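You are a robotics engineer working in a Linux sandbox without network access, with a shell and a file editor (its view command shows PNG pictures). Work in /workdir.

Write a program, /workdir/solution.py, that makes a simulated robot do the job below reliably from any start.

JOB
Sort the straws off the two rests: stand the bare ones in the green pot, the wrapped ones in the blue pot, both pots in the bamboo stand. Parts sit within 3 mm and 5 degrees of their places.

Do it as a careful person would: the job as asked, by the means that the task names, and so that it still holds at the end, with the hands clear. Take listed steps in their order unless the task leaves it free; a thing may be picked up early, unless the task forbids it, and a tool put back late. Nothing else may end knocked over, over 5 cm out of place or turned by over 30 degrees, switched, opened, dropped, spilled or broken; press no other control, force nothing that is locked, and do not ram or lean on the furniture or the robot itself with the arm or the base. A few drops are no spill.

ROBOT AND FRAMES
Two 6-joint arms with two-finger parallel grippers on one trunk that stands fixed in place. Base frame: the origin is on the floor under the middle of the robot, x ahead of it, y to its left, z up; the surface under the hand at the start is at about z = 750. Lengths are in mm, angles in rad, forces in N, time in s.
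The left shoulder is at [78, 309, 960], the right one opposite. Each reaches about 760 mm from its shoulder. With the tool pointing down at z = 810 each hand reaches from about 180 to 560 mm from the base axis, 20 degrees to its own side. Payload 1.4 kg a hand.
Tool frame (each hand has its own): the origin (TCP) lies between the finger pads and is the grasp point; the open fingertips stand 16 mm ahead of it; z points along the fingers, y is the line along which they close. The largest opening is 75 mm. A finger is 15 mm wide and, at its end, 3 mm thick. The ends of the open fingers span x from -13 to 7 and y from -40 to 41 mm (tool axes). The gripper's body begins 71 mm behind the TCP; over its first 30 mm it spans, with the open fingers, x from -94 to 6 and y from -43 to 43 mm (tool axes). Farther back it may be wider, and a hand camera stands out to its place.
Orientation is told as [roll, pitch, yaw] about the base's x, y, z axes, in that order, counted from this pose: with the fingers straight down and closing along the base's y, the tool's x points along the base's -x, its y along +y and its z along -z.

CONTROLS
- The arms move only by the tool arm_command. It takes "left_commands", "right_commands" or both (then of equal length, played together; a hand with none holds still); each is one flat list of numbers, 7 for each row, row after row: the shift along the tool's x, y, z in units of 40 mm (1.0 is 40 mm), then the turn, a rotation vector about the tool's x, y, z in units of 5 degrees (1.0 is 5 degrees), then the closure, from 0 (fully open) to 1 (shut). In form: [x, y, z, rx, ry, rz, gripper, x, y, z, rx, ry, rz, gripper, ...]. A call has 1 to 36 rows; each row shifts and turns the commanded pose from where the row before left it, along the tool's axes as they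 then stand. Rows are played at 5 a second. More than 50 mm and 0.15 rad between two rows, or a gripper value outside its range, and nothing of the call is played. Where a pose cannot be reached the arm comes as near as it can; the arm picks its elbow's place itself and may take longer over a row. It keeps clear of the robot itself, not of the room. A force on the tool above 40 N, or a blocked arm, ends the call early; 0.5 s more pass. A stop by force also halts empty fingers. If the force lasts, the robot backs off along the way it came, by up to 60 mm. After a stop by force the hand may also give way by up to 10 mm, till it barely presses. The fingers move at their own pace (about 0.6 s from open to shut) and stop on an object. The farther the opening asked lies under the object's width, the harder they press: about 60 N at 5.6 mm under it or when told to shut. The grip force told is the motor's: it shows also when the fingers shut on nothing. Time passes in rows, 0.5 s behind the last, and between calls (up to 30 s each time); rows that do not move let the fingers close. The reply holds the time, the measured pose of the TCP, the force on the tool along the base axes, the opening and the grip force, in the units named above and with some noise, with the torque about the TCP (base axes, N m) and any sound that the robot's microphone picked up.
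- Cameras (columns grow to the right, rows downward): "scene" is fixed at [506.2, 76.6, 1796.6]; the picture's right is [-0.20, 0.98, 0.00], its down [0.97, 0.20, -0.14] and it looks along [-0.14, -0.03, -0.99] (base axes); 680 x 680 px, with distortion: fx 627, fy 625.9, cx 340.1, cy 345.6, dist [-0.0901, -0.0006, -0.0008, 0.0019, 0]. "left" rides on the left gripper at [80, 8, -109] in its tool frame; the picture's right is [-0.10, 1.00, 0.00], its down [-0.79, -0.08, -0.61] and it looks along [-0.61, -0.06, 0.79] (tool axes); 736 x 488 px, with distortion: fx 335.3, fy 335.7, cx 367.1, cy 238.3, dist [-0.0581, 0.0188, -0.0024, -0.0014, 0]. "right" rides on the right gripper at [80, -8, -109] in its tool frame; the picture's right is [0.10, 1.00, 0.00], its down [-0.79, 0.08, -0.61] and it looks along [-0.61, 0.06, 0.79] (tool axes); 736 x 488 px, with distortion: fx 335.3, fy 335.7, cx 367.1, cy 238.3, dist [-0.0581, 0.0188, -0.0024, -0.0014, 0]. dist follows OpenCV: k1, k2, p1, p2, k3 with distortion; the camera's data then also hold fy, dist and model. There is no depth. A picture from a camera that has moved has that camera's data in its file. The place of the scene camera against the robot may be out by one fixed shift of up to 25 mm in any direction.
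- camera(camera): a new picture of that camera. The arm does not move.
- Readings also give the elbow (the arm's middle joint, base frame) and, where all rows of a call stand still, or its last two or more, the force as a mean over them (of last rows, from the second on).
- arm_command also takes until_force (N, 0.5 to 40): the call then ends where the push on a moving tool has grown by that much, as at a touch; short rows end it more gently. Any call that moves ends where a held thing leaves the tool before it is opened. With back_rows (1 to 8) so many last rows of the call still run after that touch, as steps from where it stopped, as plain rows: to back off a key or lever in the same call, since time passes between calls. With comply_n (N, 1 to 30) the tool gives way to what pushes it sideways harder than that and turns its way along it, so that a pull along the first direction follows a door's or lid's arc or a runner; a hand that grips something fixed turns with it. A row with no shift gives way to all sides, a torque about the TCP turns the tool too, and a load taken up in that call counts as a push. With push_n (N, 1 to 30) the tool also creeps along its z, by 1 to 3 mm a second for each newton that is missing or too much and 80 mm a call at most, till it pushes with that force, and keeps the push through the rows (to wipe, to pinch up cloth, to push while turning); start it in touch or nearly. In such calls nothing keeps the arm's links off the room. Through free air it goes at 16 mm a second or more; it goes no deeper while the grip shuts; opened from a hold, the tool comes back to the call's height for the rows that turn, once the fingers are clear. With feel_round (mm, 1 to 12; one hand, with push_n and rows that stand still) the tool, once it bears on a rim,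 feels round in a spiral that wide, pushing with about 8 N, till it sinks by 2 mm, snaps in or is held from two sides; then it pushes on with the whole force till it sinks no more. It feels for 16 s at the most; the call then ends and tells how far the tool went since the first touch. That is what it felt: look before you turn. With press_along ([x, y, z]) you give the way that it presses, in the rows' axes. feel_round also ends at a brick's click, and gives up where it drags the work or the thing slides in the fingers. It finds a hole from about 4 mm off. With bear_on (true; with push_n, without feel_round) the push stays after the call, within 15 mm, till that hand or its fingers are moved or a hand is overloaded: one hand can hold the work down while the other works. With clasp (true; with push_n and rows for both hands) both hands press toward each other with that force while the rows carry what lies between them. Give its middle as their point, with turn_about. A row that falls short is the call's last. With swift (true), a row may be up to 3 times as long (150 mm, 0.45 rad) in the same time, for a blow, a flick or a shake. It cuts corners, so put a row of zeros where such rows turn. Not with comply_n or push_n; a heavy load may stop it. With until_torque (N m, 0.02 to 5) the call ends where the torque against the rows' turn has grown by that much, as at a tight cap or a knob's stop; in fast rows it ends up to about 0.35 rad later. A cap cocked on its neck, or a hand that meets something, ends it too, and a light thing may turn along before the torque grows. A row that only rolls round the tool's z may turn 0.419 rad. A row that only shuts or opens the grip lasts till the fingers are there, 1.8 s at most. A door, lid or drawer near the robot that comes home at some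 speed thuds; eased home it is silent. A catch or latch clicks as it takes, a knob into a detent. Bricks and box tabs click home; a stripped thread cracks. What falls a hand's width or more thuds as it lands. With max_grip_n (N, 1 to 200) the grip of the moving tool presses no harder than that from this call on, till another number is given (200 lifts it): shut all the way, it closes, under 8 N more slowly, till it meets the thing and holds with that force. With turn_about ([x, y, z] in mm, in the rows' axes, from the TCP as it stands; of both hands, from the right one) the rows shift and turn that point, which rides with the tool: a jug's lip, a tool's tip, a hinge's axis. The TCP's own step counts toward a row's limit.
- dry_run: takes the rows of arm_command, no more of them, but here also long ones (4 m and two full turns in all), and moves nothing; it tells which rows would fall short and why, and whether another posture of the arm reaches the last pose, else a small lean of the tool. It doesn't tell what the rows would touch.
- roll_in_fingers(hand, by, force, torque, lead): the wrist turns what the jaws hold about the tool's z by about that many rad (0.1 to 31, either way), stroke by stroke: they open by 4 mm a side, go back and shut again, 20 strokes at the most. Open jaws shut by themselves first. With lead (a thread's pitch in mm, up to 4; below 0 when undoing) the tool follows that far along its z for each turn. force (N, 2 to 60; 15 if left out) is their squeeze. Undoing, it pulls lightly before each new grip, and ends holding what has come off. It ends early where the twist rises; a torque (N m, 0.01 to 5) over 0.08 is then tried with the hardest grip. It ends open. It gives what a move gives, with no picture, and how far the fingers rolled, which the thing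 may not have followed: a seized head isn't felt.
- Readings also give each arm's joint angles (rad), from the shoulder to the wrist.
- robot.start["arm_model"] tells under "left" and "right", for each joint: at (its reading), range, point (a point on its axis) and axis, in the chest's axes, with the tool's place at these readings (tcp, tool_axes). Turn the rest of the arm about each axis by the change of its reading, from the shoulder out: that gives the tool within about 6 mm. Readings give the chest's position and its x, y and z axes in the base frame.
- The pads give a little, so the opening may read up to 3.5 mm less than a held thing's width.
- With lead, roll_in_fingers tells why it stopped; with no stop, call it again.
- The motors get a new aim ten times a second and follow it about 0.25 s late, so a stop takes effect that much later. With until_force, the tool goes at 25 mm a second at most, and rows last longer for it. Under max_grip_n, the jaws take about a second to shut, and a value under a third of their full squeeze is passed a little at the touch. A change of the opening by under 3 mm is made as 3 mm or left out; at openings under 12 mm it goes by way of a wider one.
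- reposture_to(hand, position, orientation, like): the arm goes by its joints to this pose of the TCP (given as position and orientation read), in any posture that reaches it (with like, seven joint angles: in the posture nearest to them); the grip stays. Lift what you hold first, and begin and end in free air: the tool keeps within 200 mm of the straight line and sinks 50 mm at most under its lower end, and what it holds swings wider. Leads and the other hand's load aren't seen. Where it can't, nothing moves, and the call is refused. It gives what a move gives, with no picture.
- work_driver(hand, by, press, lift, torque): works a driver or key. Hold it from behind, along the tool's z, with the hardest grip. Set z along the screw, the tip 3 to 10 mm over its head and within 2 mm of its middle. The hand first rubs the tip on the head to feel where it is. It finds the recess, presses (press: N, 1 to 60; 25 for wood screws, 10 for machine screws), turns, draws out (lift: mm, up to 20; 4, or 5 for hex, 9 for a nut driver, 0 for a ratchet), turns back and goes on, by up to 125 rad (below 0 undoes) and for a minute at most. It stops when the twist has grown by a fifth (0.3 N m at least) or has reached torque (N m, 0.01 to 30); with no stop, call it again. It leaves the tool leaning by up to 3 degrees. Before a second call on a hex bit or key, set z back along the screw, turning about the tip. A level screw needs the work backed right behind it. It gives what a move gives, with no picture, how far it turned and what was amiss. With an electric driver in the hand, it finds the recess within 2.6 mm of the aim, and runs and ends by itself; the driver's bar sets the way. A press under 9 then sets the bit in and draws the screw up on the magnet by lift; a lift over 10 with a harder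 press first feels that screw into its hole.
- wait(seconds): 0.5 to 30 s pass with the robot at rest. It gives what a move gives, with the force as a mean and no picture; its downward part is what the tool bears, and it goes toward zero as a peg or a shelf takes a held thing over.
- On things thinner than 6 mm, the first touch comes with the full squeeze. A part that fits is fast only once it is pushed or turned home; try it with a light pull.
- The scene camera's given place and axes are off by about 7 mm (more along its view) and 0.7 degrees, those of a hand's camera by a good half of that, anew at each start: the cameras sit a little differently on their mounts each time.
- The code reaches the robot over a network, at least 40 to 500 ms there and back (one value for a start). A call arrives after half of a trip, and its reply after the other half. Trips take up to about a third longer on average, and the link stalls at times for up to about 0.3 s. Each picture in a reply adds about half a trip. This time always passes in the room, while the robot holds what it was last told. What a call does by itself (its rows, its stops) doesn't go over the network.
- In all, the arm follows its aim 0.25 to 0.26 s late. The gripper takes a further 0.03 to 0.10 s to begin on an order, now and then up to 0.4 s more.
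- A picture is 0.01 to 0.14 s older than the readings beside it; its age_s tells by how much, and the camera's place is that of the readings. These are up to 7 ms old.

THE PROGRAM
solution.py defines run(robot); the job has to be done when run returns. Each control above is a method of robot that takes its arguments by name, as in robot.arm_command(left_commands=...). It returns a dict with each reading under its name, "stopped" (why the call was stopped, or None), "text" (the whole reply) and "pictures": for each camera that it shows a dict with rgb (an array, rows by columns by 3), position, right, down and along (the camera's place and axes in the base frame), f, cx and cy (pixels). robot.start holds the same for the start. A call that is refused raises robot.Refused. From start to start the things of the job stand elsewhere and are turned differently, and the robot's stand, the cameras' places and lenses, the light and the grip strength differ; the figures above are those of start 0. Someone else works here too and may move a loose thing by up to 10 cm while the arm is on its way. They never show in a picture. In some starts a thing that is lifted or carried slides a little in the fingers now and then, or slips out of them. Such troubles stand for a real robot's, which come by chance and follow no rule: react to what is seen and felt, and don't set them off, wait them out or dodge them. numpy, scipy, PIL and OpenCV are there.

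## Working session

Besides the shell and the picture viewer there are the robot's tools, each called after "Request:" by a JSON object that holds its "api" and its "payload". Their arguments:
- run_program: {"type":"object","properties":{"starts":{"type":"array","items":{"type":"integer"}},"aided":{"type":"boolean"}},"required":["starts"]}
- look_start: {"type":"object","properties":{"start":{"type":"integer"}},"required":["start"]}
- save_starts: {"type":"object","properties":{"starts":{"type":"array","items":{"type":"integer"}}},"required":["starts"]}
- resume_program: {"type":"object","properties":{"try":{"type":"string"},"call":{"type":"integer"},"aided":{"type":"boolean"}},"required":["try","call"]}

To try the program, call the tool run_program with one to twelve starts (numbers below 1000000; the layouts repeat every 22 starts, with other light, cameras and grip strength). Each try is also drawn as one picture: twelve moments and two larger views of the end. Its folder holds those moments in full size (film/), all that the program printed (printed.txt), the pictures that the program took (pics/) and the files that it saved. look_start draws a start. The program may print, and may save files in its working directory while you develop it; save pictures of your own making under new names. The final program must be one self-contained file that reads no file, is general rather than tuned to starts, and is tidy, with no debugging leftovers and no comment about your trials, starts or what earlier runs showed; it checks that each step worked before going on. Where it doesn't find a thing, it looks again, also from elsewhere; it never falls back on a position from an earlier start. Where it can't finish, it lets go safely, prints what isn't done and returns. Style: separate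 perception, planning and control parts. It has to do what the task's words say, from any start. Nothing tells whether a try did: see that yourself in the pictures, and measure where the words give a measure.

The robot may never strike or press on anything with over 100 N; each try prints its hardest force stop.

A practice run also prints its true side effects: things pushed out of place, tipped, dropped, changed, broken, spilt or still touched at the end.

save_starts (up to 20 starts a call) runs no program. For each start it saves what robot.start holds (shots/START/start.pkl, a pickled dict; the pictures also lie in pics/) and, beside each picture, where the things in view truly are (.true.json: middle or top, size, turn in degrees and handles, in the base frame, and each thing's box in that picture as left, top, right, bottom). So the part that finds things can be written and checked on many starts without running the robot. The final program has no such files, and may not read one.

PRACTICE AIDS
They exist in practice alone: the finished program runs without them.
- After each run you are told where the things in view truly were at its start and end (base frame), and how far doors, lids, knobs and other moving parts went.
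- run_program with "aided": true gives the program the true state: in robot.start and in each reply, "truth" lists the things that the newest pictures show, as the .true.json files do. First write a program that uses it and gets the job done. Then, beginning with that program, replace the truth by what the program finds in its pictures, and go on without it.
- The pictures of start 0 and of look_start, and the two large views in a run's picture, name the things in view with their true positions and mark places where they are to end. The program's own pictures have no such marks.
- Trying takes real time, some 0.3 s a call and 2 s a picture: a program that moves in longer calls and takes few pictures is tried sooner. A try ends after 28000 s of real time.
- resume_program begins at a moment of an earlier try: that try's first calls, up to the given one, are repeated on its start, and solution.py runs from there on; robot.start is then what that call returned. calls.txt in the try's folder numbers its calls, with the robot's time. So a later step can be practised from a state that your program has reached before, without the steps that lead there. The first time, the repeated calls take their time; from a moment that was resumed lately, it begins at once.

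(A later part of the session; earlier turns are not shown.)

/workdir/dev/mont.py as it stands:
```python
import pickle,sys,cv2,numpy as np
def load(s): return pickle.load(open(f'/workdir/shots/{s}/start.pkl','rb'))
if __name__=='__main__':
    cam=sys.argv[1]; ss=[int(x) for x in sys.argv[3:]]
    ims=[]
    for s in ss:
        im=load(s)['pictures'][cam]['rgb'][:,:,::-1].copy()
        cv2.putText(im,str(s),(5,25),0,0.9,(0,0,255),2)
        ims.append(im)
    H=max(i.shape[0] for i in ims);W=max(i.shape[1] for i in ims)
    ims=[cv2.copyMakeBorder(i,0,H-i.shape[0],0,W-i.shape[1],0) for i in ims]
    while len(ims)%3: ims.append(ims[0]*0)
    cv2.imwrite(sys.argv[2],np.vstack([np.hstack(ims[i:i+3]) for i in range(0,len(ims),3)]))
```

View /workdir/view/m1.png

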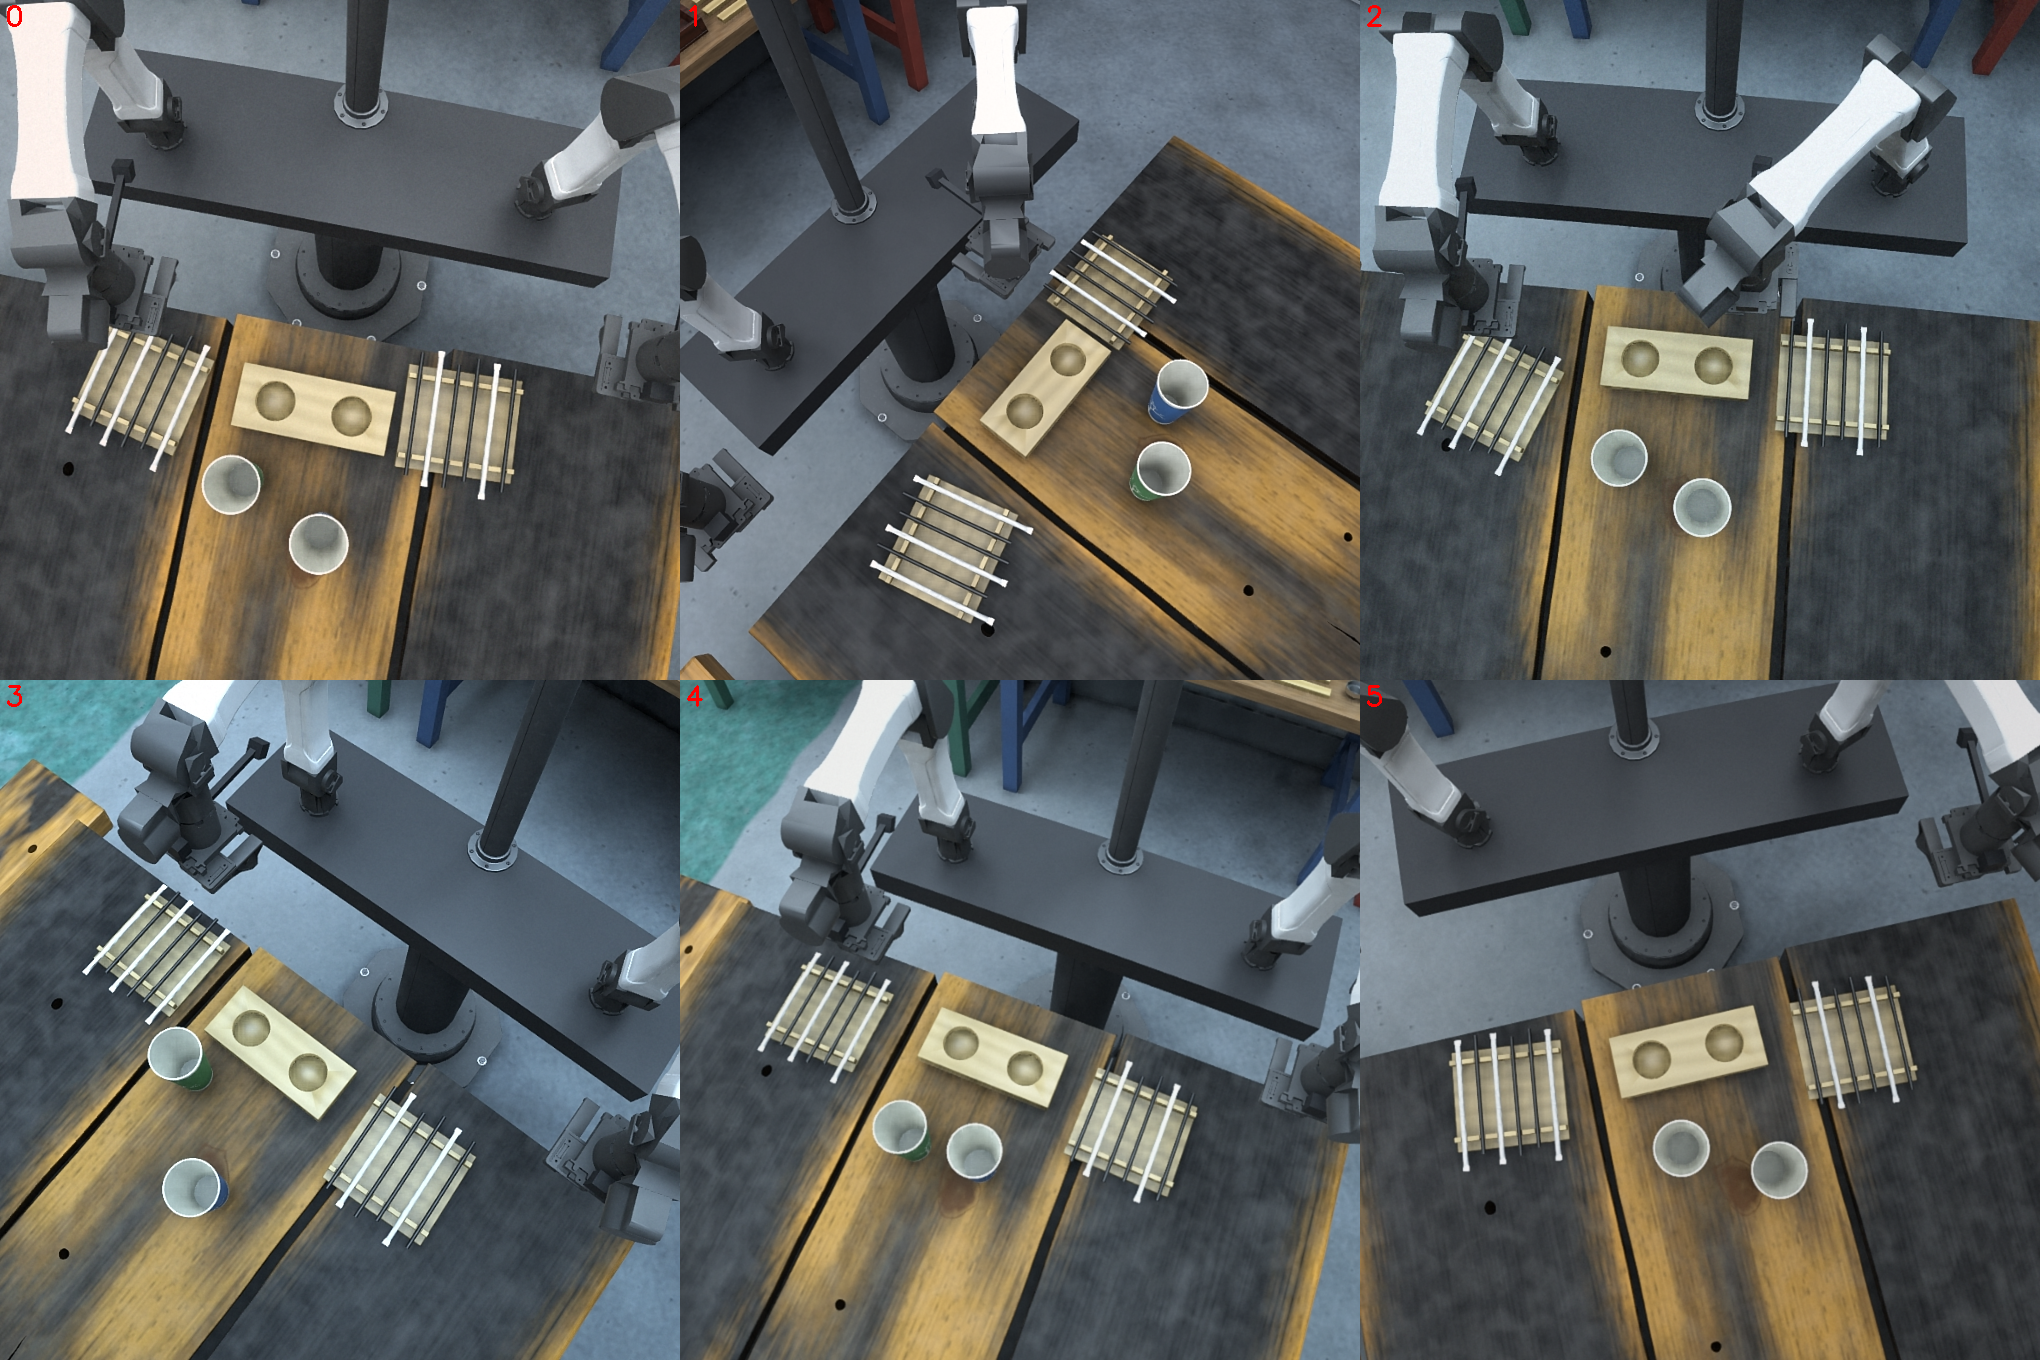

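View /workdir/view/m2.png

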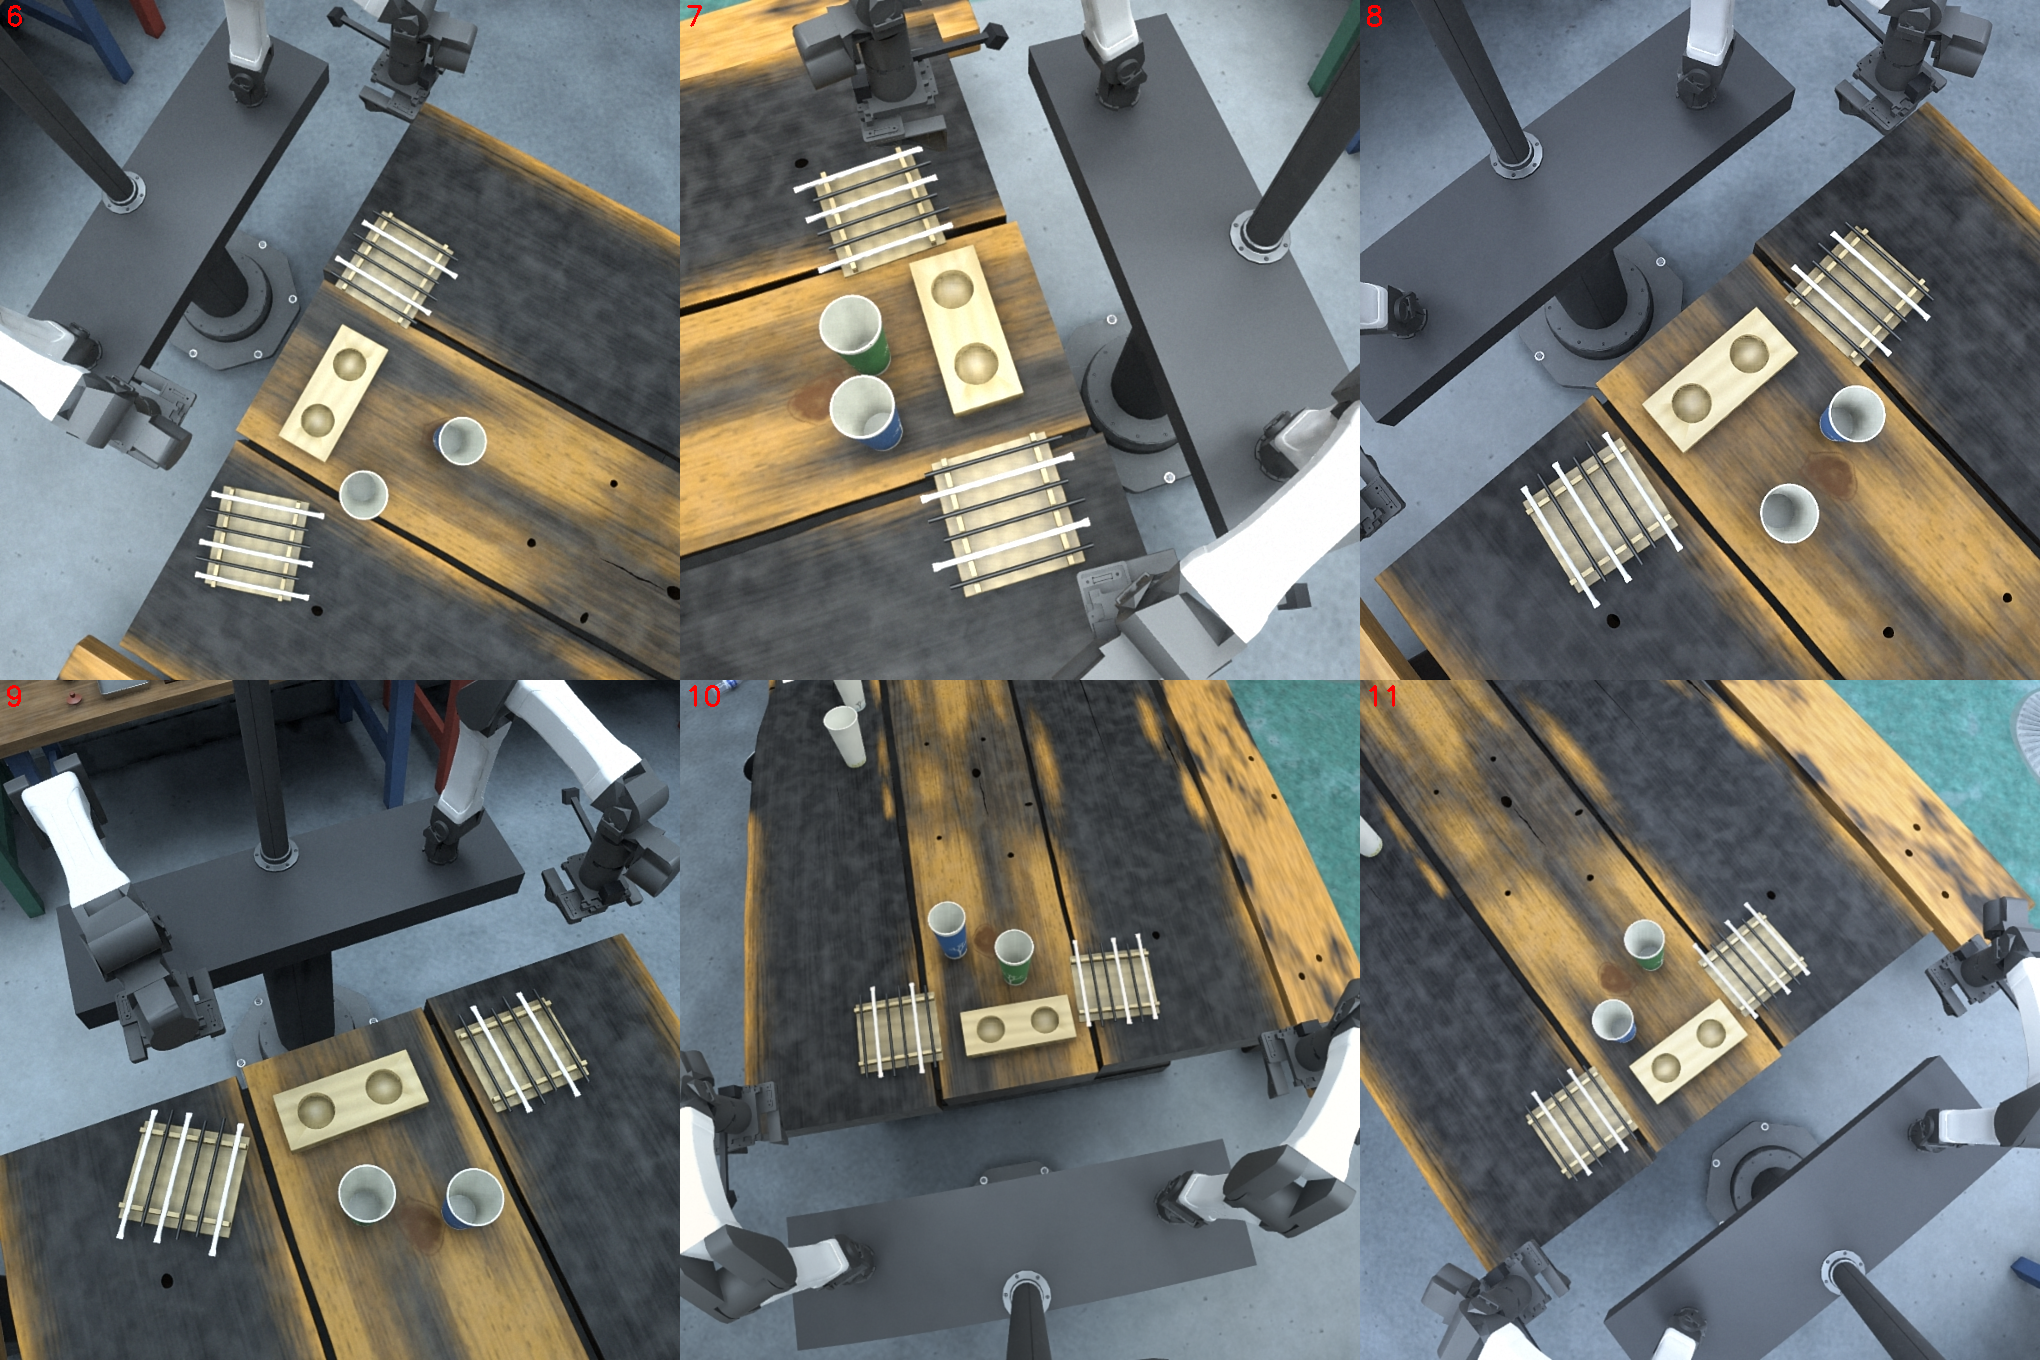

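View /workdir/view/m3.png

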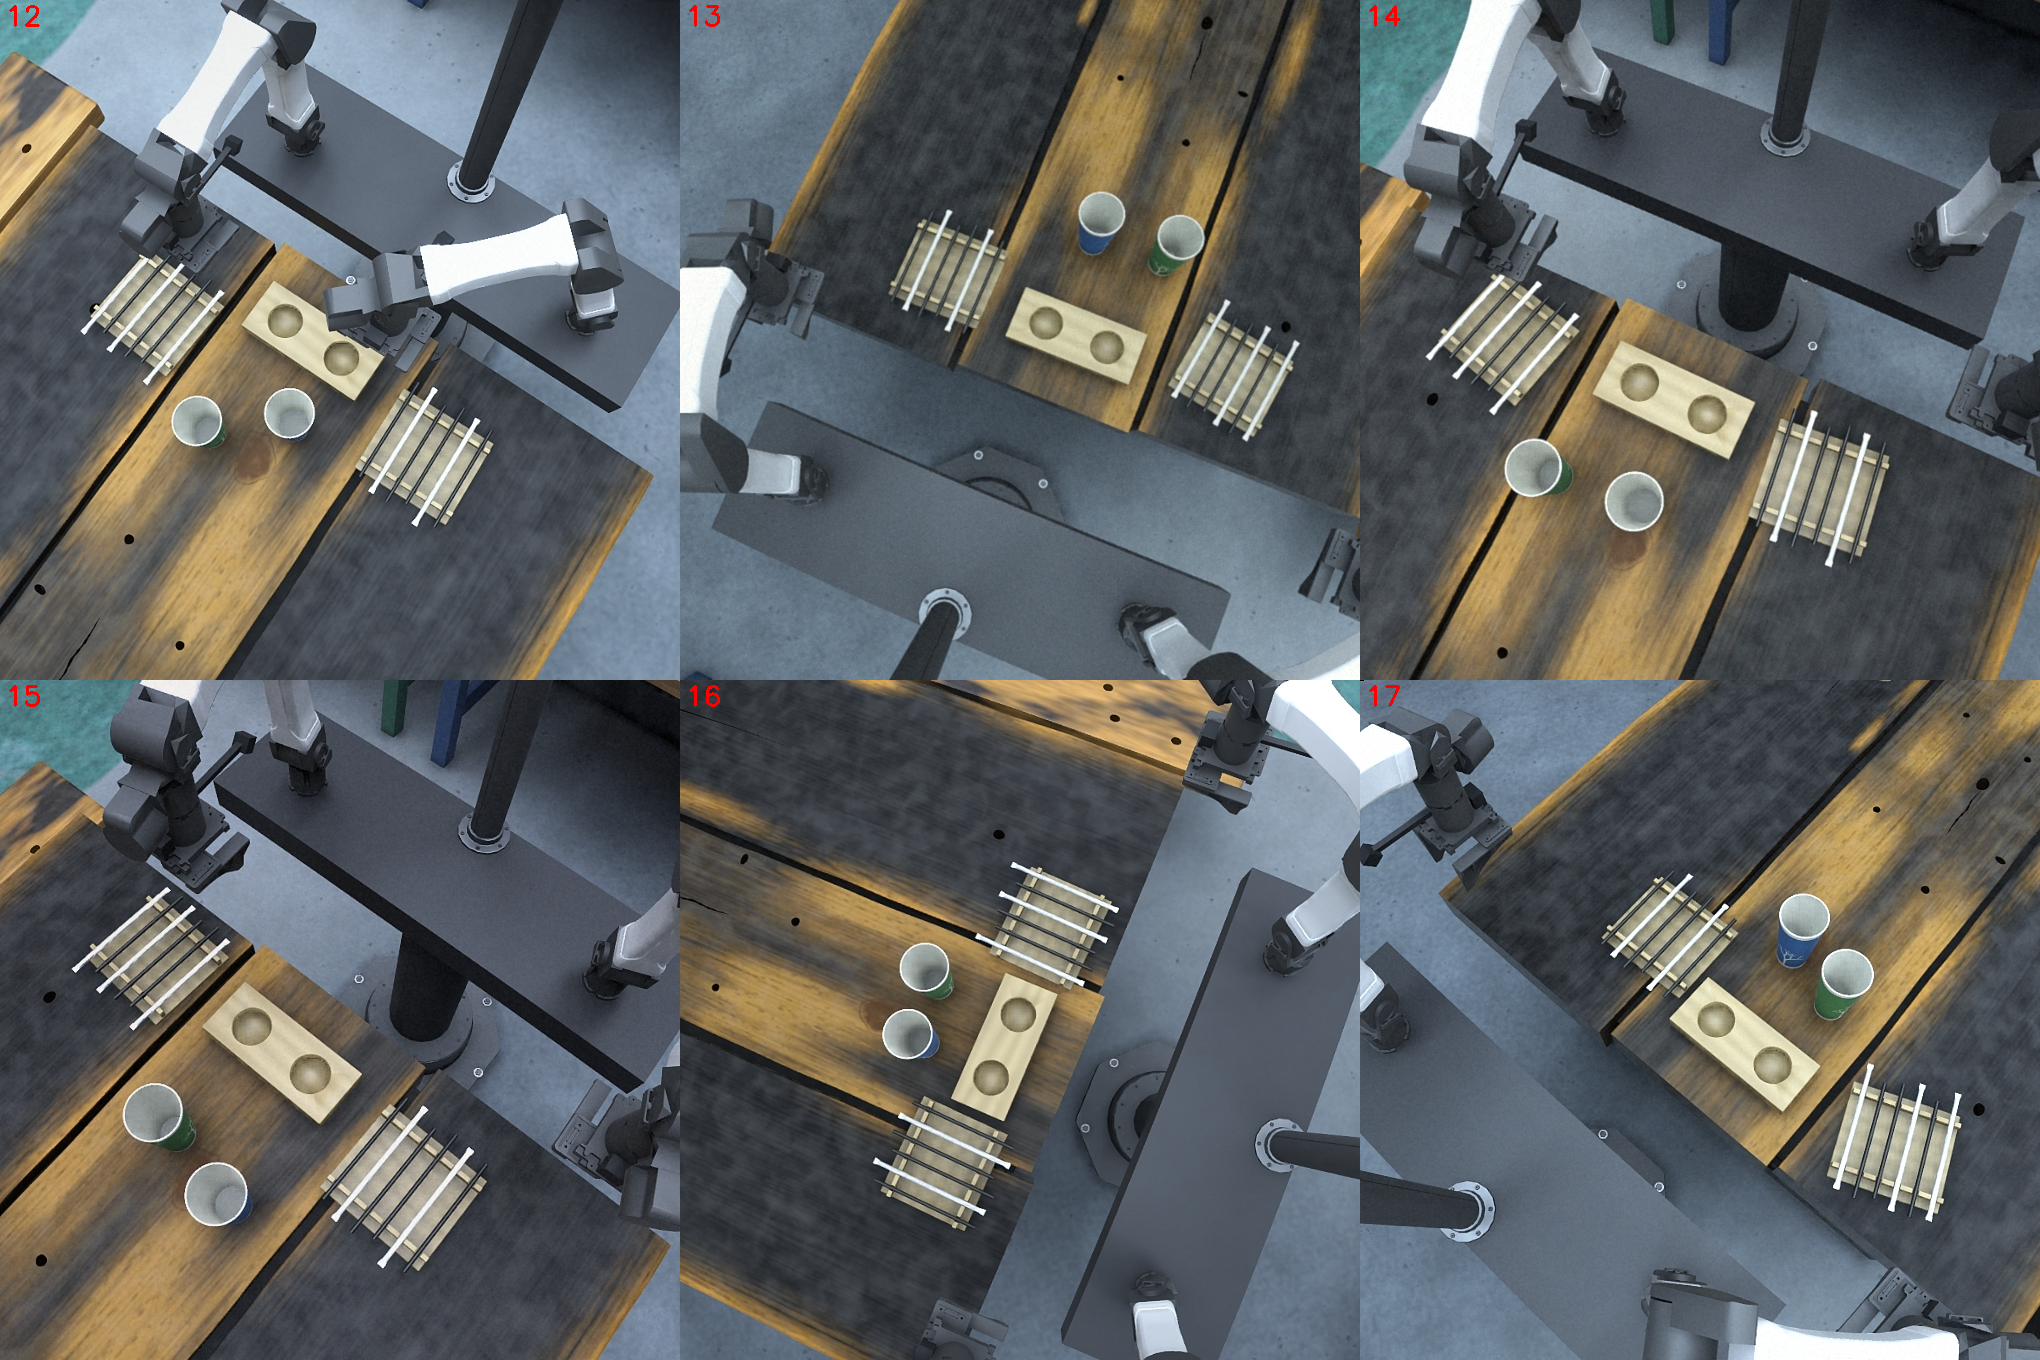

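Request:
{"api": "look_start", "payload": {"start": 19}}

```text
clock: 0.0
left_position: [273.8, 18.2, 974.3]
left_orientation: [-0.002, -0.007, -0.005]
left_force: [0.2, 0.1, 1.2]
left_moment: [-0.01, 0.01, 0.01]
left_grip_width: 74.9
left_finger_force: 0.1
left_joint angles: [0.831, 0.424, 0.0, 1.33, 1.381, 1.574, 0.826]
left_elbow: [147.0, 204.9, 1200.9]
right_position: [307.7, -380.7, 974.1]
right_orientation: [-0.007, -0.003, 0.005]
right_force: [0.1, -0.6, 0.3]
right_moment: [-0.01, 0.01, 0.02]
right_grip_width: 74.9
right_finger_force: 0.0
right_joint angles: [-0.265, 0.11, 0.0, 1.731, 1.293, 1.576, -0.271]
right_elbow: [106.9, -312.9, 1222.3]
chest position: [0.0, -0.0, 960.1]
chest axes: [[1.0, -0.0004, 0.0], [0.0004, 1.0, 0.0], [0.0, 0.0, 1.0]]
pictures: runs/003_start19/pics/000_scene.png, runs/003_start19/pics/000_right.png, runs/003_start19/pics/000_left.png
```

```bash
cd /workdir; python3 - <<'E'
import cv2,numpy as np,sys
sys.path.insert(0,'dev')
from mont import load
a=[cv2.imread(f'runs/003_start19/pics/000_{c}.png') for c in ['left','right']]
b=[load(19)['pictures'][c]['rgb'][:,:,::-1] for c in ['left','right']]
cv2.imwrite('view/a.png',np.vstack([np.hstack(a),np.hstack(b)]))
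E
python3 dev/mont.py left view/m1.png 1 2 12 29 36 7 10 17 20; python3 dev/mont.py right view/m2.png 0 2 3 7 9 12 15 29 36
```

```text
(no output)
```

View /workdir/view/a.png

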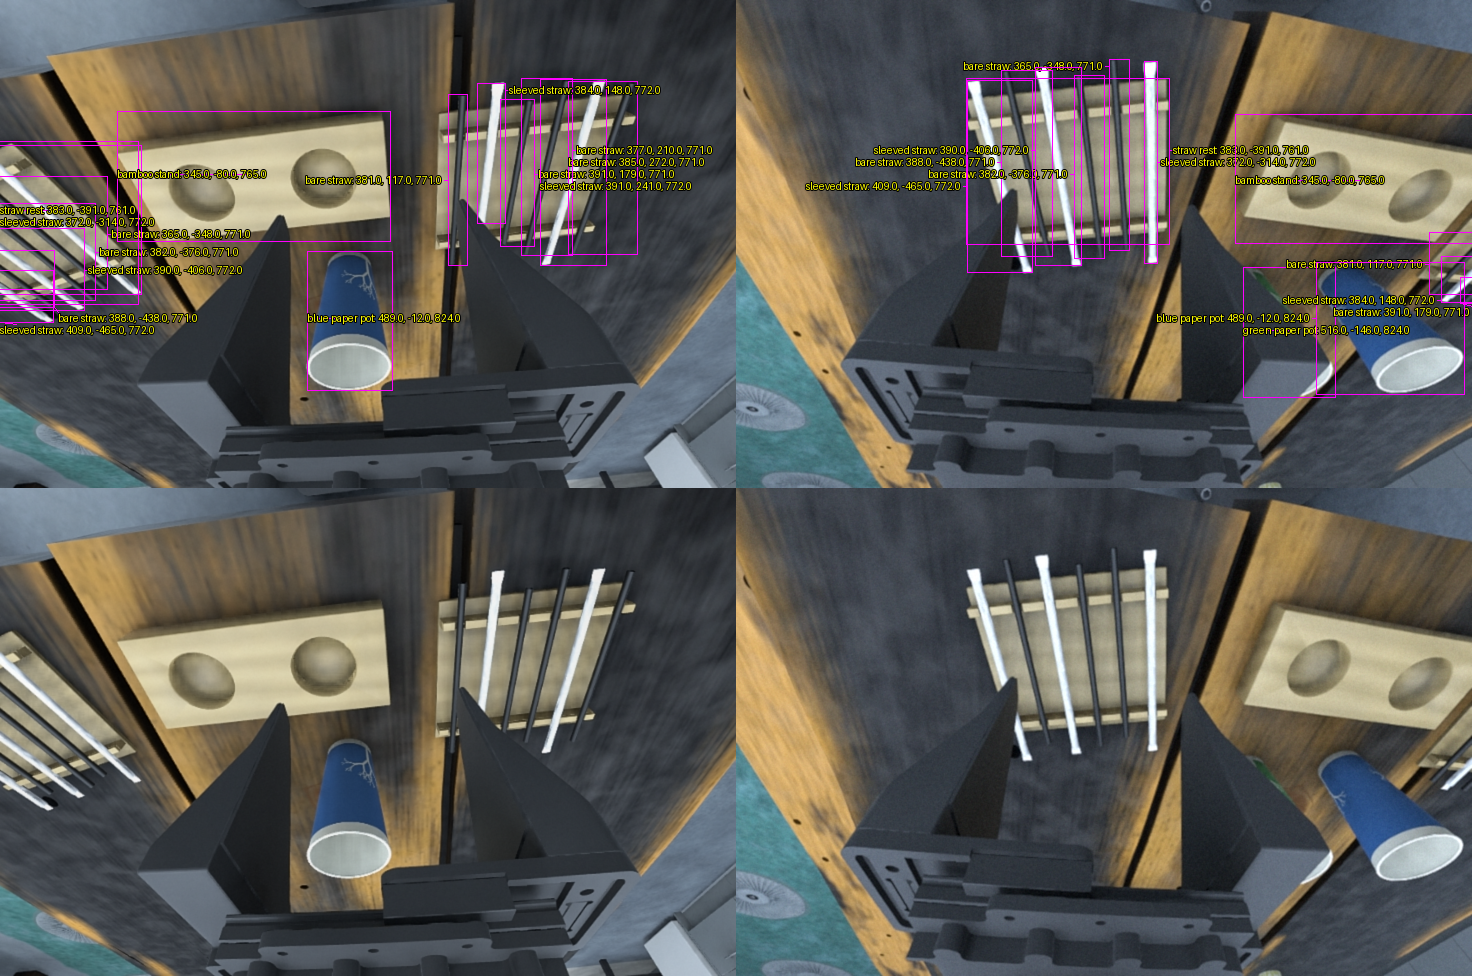

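View /workdir/runs/003_start19/pics/000_scene.png

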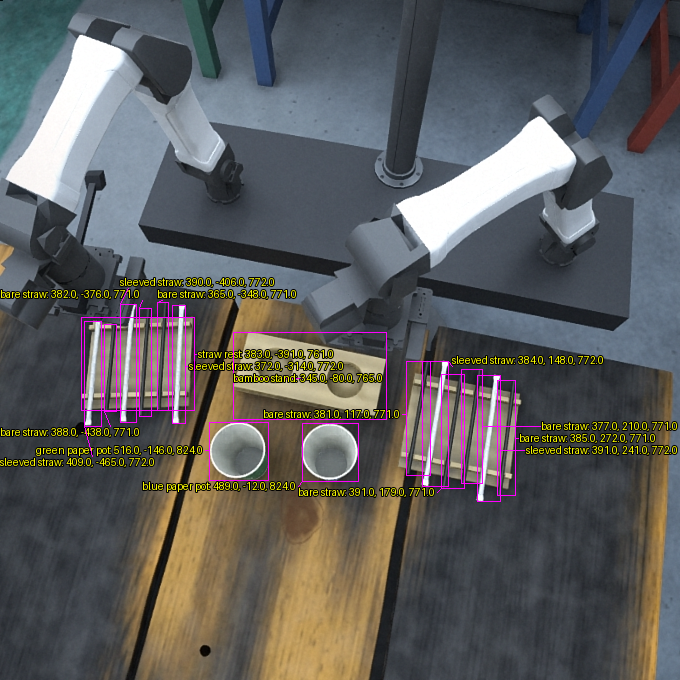

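View /workdir/view/m1.png

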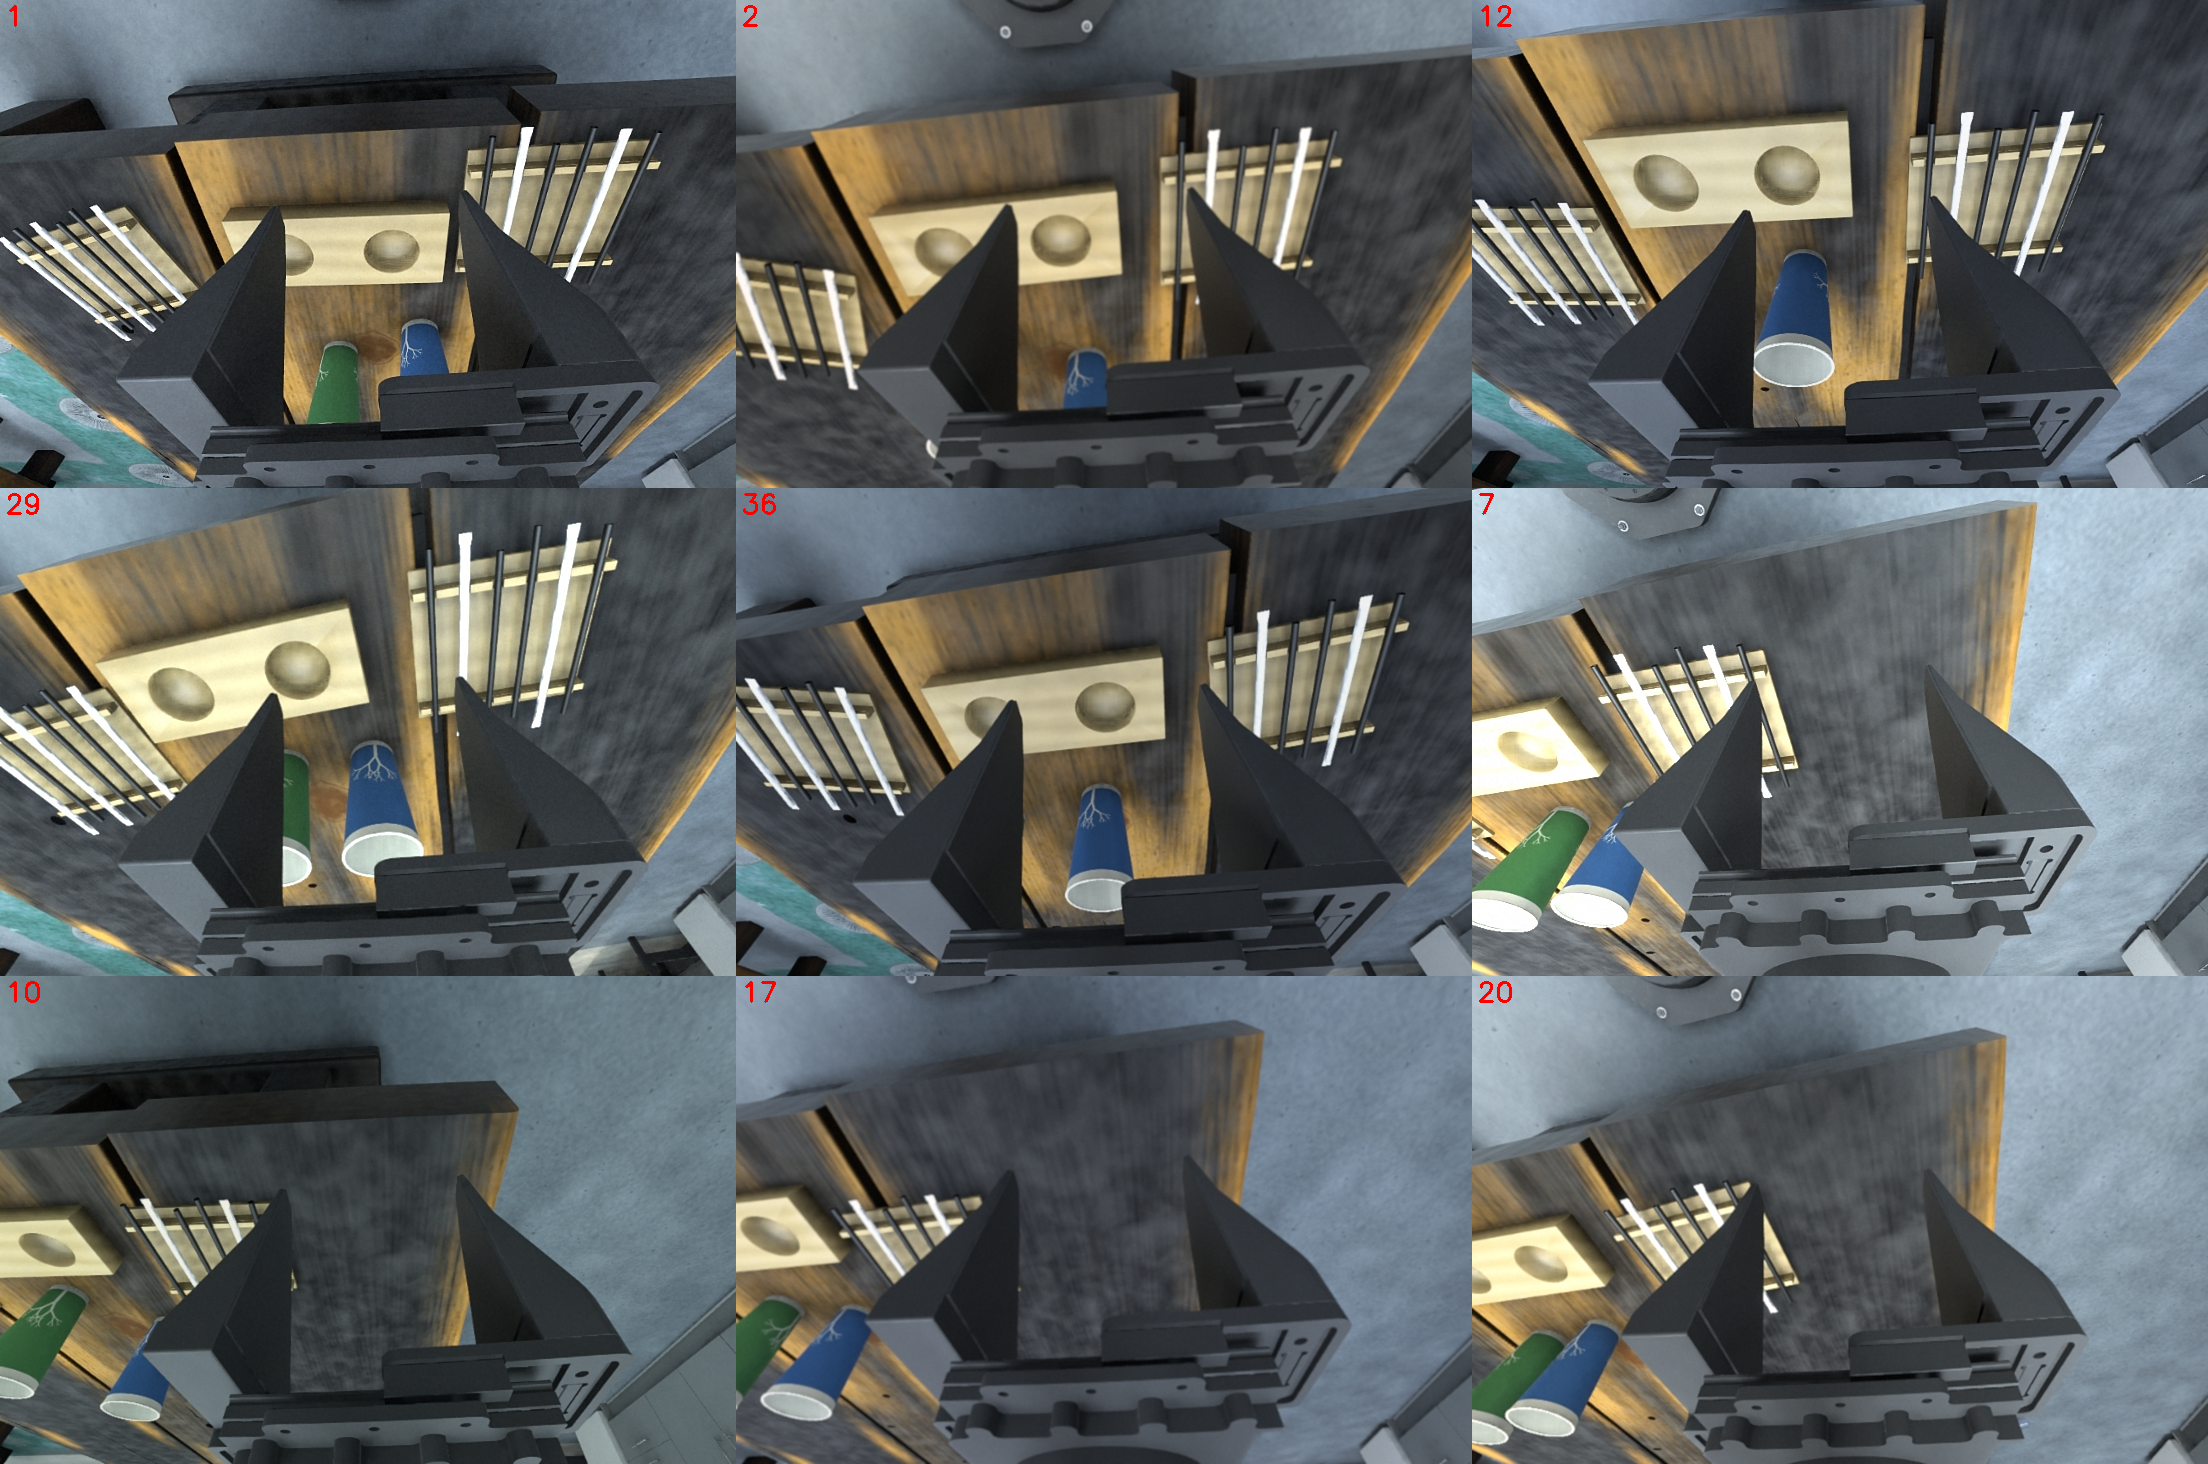

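```bash
cd /workdir; cat > dev/kin0.py <<'E'
import numpy as np, pickle, json
from scipy.spatial.transform import Rotation as Rot
np.set_printoptions(precision=3,suppress=True,linewidth=160)
def load(s): return pickle.load(open(f'/workdir/shots/{s}/start.pkl','rb'))
R0=np.diag([-1.,1,-1])
def rpy(o): return Rot.from_euler('xyz',o).as_matrix()@R0
def fk(m,q):
    R=np.eye(3);t=np.zeros(3)
    pts=[]
    for a,p,ax,qq in zip(m['at'],m['point'],m['axis'],q):
        p=np.array(p);ax=np.array(ax)
        pts.append((R@p+t,R@ax))
        if np.linalg.norm(ax)<.5: continue
        Q=Rot.from_rotvec(ax/np.linalg.norm(ax)*(qq-a)).as_matrix()
        t=R@(p-Q@p)+t;R=R@Q
    return R@np.array(m['tcp'])+t, R@np.array(m['tool_axes']).T,pts
if __name__=='__main__':
  for s in (0,1,5):
    d=load(s)
    for h in ('left','right'):
        m=d['arm_model'][h]
        p,R,pts=fk(m,[0,0,0,np.pi/2,np.pi/2,np.pi/2,0]); print(s,h,p,R.round(3).tolist()); 
        for a in pts: print('   ',a)
        c=d['pictures'][h]; Rt=rpy(d[h+'_orientation'])
        print(Rt.T@(c['position']-d[h+'_position']),Rt.T@c['right'],Rt.T@c['down'],Rt.T@c['along'],c['f'],c['cx'],c['cy'],c['dist'],c['rgb'].shape)
  for s in range(22):
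    c=load(s)['pictures']['scene'];print(s,c['position'],c['along'],c['f'],c['dist'],c['rgb'].shape)
E
python3 dev/kin0.py
```

```text
0 left [281.013 300.059  83.681] [[-1.0, -0.0, -0.0], [-0.0, 1.0, 0.0], [0.0, 0.0, -1.0]]
    (array([ 60. , 300. , -40.9]), array([ 0.,  0., -1.]))
    (array([ 80.036, 299.959,   0.   ]), array([-0.,  1.,  0.]))
    (array([ 80.036, 299.959,   0.   ]), array([0., 0., 0.]))
    (array([ 80.016, 299.937, 263.999]), array([-0.,  1.,  0.]))
    (array([324.98 , 300.02 , 323.966]), array([-0.,  1.,  0.]))
    (array([364.467, 300.026, 249.968]), array([ 1.,  0., -0.]))
    (array([324.978, 300.015, 214.664]), array([ 0., -0.,  1.]))
[  80.086    7.674 -109.282] [-0.098  0.995 -0.001] [-0.787 -0.077 -0.612] [-0.61  -0.059  0.791] 335.3 367.1 238.3 [-0.058  0.019 -0.002 -0.001  0.   ] (488, 736, 3)
0 right [ 281.001 -299.955   83.673] [[-1.0, -0.0, -0.0], [-0.0, 1.0, -0.0], [0.0, -0.0, -1.0]]
    (array([  60. , -300. ,  -40.9]), array([0., 0., 1.]))
    (array([  79.968, -299.974,    0.   ]), array([-0.,  1.,  0.]))
    (array([  79.968, -299.974,    0.   ]), array([0., 0., 0.]))
    (array([  80.057, -299.995,  263.972]), array([-0.,  1., -0.]))
    (array([ 325.038, -299.968,  324.025]), array([-0.,  1., -0.]))
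    (array([ 364.505, -299.949,  249.942]), array([-1., -0.,  0.]))
    (array([ 324.95 , -299.948,  214.724]), array([-0., -0., -1.]))
[  78.498   -7.595 -109.497] [0.097 0.995 0.001] [-0.787  0.077 -0.611] [-0.609  0.059  0.791] 335.3 367.1 238.3 [-0.058  0.019 -0.002 -0.001  0.   ] (488, 736, 3)
1 left [281.033 300.02   83.662] [[-1.0, -0.0, -0.0], [-0.0, 1.0, -0.0], [0.0, -0.0, -1.0]]
    (array([ 60. , 300. , -40.9]), array([ 0.,  0., -1.]))
    (array([ 80.026, 299.959,   0.   ]), array([-0.,  1.,  0.]))
    (array([ 80.026, 299.959,   0.   ]), array([0., 0., 0.]))
    (array([ 80.029, 299.961, 263.994]), array([-0.,  1., -0.]))
    (array([325.064, 299.973, 323.962]), array([-0.,  1., -0.]))
    (array([364.481, 300.018, 249.952]), array([ 1.,  0., -0.]))
    (array([325.036, 299.996, 214.662]), array([0., 0., 1.]))
[  80.193    7.596 -109.402] [-0.099  0.995  0.001] [-0.787 -0.078 -0.612] [-0.609 -0.061  0.791] 335.3 367.1 238.3 [-0.058  0.019 -0.002 -0.001  0.   ] (488, 736, 3)
1 right [ 281.014 -299.99    83.735] [[-1.0, -0.0, 0.0], [-0.0, 1.0, 0.0], [-0.0, 0.0, -1.0]]
    (array([  60. , -300. ,  -40.9]), array([0., 0., 1.]))
    (array([  79.942, -299.963,    0.   ]), array([-0.,  1.,  0.]))
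    (array([  79.942, -299.963,    0.   ]), array([0., 0., 0.]))
    (array([  80.019, -299.916,  263.997]), array([-0.,  1., -0.]))
    (array([ 325.004, -299.97 ,  323.998]), array([-0.,  1., -0.]))
    (array([ 364.535, -299.964,  249.97 ]), array([-1., -0., -0.]))
    (array([ 324.945, -299.985,  214.696]), array([ 0.,  0., -1.]))
[  80.279   -9.081 -108.862] [0.096 0.995 0.002] [-0.786  0.076 -0.613] [-0.61   0.057  0.79 ] 335.3 367.1 238.3 [-0.058  0.019 -0.002 -0.001  0.   ] (488, 736, 3)
5 left [280.986 300.057  83.761] [[-1.0, 0.0, 0.0], [0.0, 1.0, -0.0], [-0.0, -0.0, -1.0]]
    (array([ 60. , 300. , -40.9]), array([ 0.,  0., -1.]))
    (array([ 80.038, 299.989,  -0.   ]), array([-0.,  1.,  0.]))
    (array([ 80.038, 299.989,  -0.   ]), array([0., 0., 0.]))
    (array([ 79.957, 300.022, 263.974]), array([-0.,  1., -0.]))
    (array([324.98 , 300.015, 324.   ]), array([-0.,  1.,  0.]))
    (array([364.507, 300.054, 250.024]), array([1., 0., 0.]))
    (array([324.978, 300.013, 214.7  ]), array([-0.,  0.,  1.]))
[  79.779    7.804 -109.248] [-0.097  0.995  0.001] [-0.787 -0.076 -0.612] [-0.609 -0.06   0.791] 335.3 367.1 238.3 [-0.058  0.019 -0.002 -0.001  0.   ] (488, 736, 3)
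5 right [ 281.019 -299.989   83.733] [[-1.0, 0.0, -0.0], [0.0, 1.0, -0.0], [-0.0, -0.0, -1.0]]
    (array([  60. , -300. ,  -40.9]), array([0., 0., 1.]))
    (array([  80.014, -300.013,    0.   ]), array([0., 1., 0.]))
    (array([  80.014, -300.013,    0.   ]), array([0., 0., 0.]))
    (array([  80.023, -299.991,  263.987]), array([0., 1., 0.]))
    (array([ 325.022, -299.928,  323.953]), array([0., 1., 0.]))
    (array([ 364.567, -300.023,  250.031]), array([-1.,  0., -0.]))
    (array([ 324.973, -299.998,  214.651]), array([-0., -0., -1.]))
[  80.372   -6.687 -109.444] [0.099 0.995 0.   ] [-0.786  0.078 -0.613] [-0.61  0.06  0.79] 335.3 367.1 238.3 [-0.058  0.019 -0.002 -0.001  0.   ] (488, 736, 3)
0 [ 506.2   76.6 1796.6] [-0.139 -0.028 -0.99 ] 627.0 [-0.09  -0.001 -0.001  0.002  0.   ] (680, 680, 3)
1 [ 641.4 -331.2 1802.3] [-0.225  0.282 -0.933] 610.2 [-0.09  -0.001 -0.001  0.002  0.   ] (680, 680, 3)
2 [ 618.7    8.8 1795.8] [-0.237 -0.018 -0.971] 618.0 [-0.09  -0.001 -0.001  0.002  0.   ] (680, 680, 3)
3 [ 607.1  167.1 1797.4] [-0.239 -0.188 -0.953] 635.5 [-0.09  -0.001 -0.001  0.002  0.   ] (680, 680, 3)
4 [ 684.    88.9 1781.3] [-0.334 -0.135 -0.933] 588.4 [-0.09  -0.001 -0.001  0.002  0.   ] (680, 680, 3)
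5 [ 630.7  -56.9 1880.6] [-0.174  0.042 -0.984] 668.9 [-0.09  -0.001 -0.001  0.002  0.   ] (680, 680, 3)
6 [ 552.5 -167.9 1866.8] [-0.072  0.125 -0.99 ] 568.7 [-0.09  -0.001 -0.001  0.002  0.   ] (680, 680, 3)
7 [ 441.9  349.3 1761.8] [-0.104 -0.321 -0.941] 704.2 [-0.09  -0.001 -0.001  0.002  0.   ] (680, 680, 3)
8 [ 562.  -124.3 1855.2] [-0.166  0.144 -0.975] 672.9 [-0.09  -0.001 -0.001  0.002  0.   ] (680, 680, 3)
9 [ 777.5 -158.6 1781.2] [-0.394  0.145 -0.908] 617.6 [-0.09  -0.001 -0.001  0.002  0.   ] (680, 680, 3)
10 [ 156.8  -36.5 1846.5] [ 0.307 -0.055 -0.95 ] 496.6 [-0.09  -0.001 -0.001  0.002  0.   ] (680, 680, 3)
11 [ 384.9   11.5 1885.2] [ 0.127 -0.099 -0.987] 517.2 [-0.09  -0.001 -0.001  0.002  0.   ] (680, 680, 3)
12 [ 620.2  153.8 2104.9] [-0.205 -0.138 -0.969] 760.2 [-0.09  -0.001 -0.001  0.002  0.   ] (680, 680, 3)
13 [ 272.4  -30.2 1873.1] [ 0.165  0.064 -0.984] 592.9 [-0.09  -0.001 -0.001  0.002  0.   ] (680, 680, 3)
14 [ 626.3  170.5 1783.4] [-0.254 -0.126 -0.959] 624.8 [-0.09  -0.001 -0.001  0.002  0.   ] (680, 680, 3)
15 [ 659.   253.8 1753.1] [-0.281 -0.234 -0.931] 649.9 [-0.09  -0.001 -0.001  0.002  0.   ] (680, 680, 3)
16 [ 355.3   85.2 1849.6] [ 0.048 -0.113 -0.992] 596.2 [-0.09  -0.001 -0.001  0.002  0.   ] (680, 680, 3)
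17 [ 163.1 -285.4 1805.5] [ 0.243  0.213 -0.946] 629.1 [-0.09  -0.001 -0.001  0.002  0.   ] (680, 680, 3)
18 [ 667.7    7.9 1809.7] [-0.24  -0.039 -0.97 ] 637.5 [-0.09  -0.001 -0.001  0.002  0.   ] (680, 680, 3)
19 [ 607.5   25.1 1754. ] [-0.329 -0.067 -0.942] 592.0 [-0.09  -0.001 -0.001  0.002  0.   ] (680, 680, 3)
20 [ 553.4  167.3 1808.9] [-0.172 -0.228 -0.958] 678.6 [-0.09  -0.001 -0.001  0.002  0.   ] (680, 680, 3)
21 [ 508.7 -144.6 1877.3] [-0.094  0.143 -0.985] 607.9 [-0.09  -0.001 -0.001  0.002  0.   ] (680, 680, 3)
```

```bash
cd /workdir; cat > dev/z.py <<'E'
import sys;sys.path.insert(0,'/workdir/dev')
from kin0 import *
import cv2
def proj(c,P):
    R=np.array([c['right'],c['down'],c['along']]);P=np.atleast_2d(P).astype(float)
    K=np.array([[c['f'],0,c['cx']],[0,c['fy'],c['cy']],[0,0,1]])
    return cv2.projectPoints((P-c['position'])@R.T,np.zeros(3),np.zeros(3),K,np.array(c['dist']))[0].reshape(-1,2)
out=[]
for s,h in ((7,'right'),(9,'left'),(15,'right'),(3,'right'),(17,'left'),(6,'left')):
    d=load(s);c=d['pictures']['scene'];im=c['rgb'][:,:,::-1].copy()
    im=(255*(im/255.)**.7).astype(np.uint8)
    im=cv2.resize(im,None,fx=3,fy=3,interpolation=cv2.INTER_CUBIC)
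    R=rpy(d[h+'_orientation']);p=np.array(d[h+'_position'])
    P=[p,d['pictures'][h]['position']]+[p+R@[x,y,-71] for x in (-94,6) for y in (-43,43)]
    u=proj(c,P)*3+1
    for i,a in enumerate(u): cv2.circle(im,tuple(int(v) for v in a),4,[(0,0,255),(0,255,0),(255,255,0)][min(i,2)],1)
    m=u.mean(0).astype(int)
    im=cv2.copyMakeBorder(im,400,400,400,400,0)
    out.append(im[m[1]+80:m[1]+720,m[0]+80:m[0]+720])
cv2.imwrite('view/a.png',np.vstack([np.hstack(out[:3]),np.hstack(out[3:])]))
E
python3 dev/z.py
```

```text
(no output)
```

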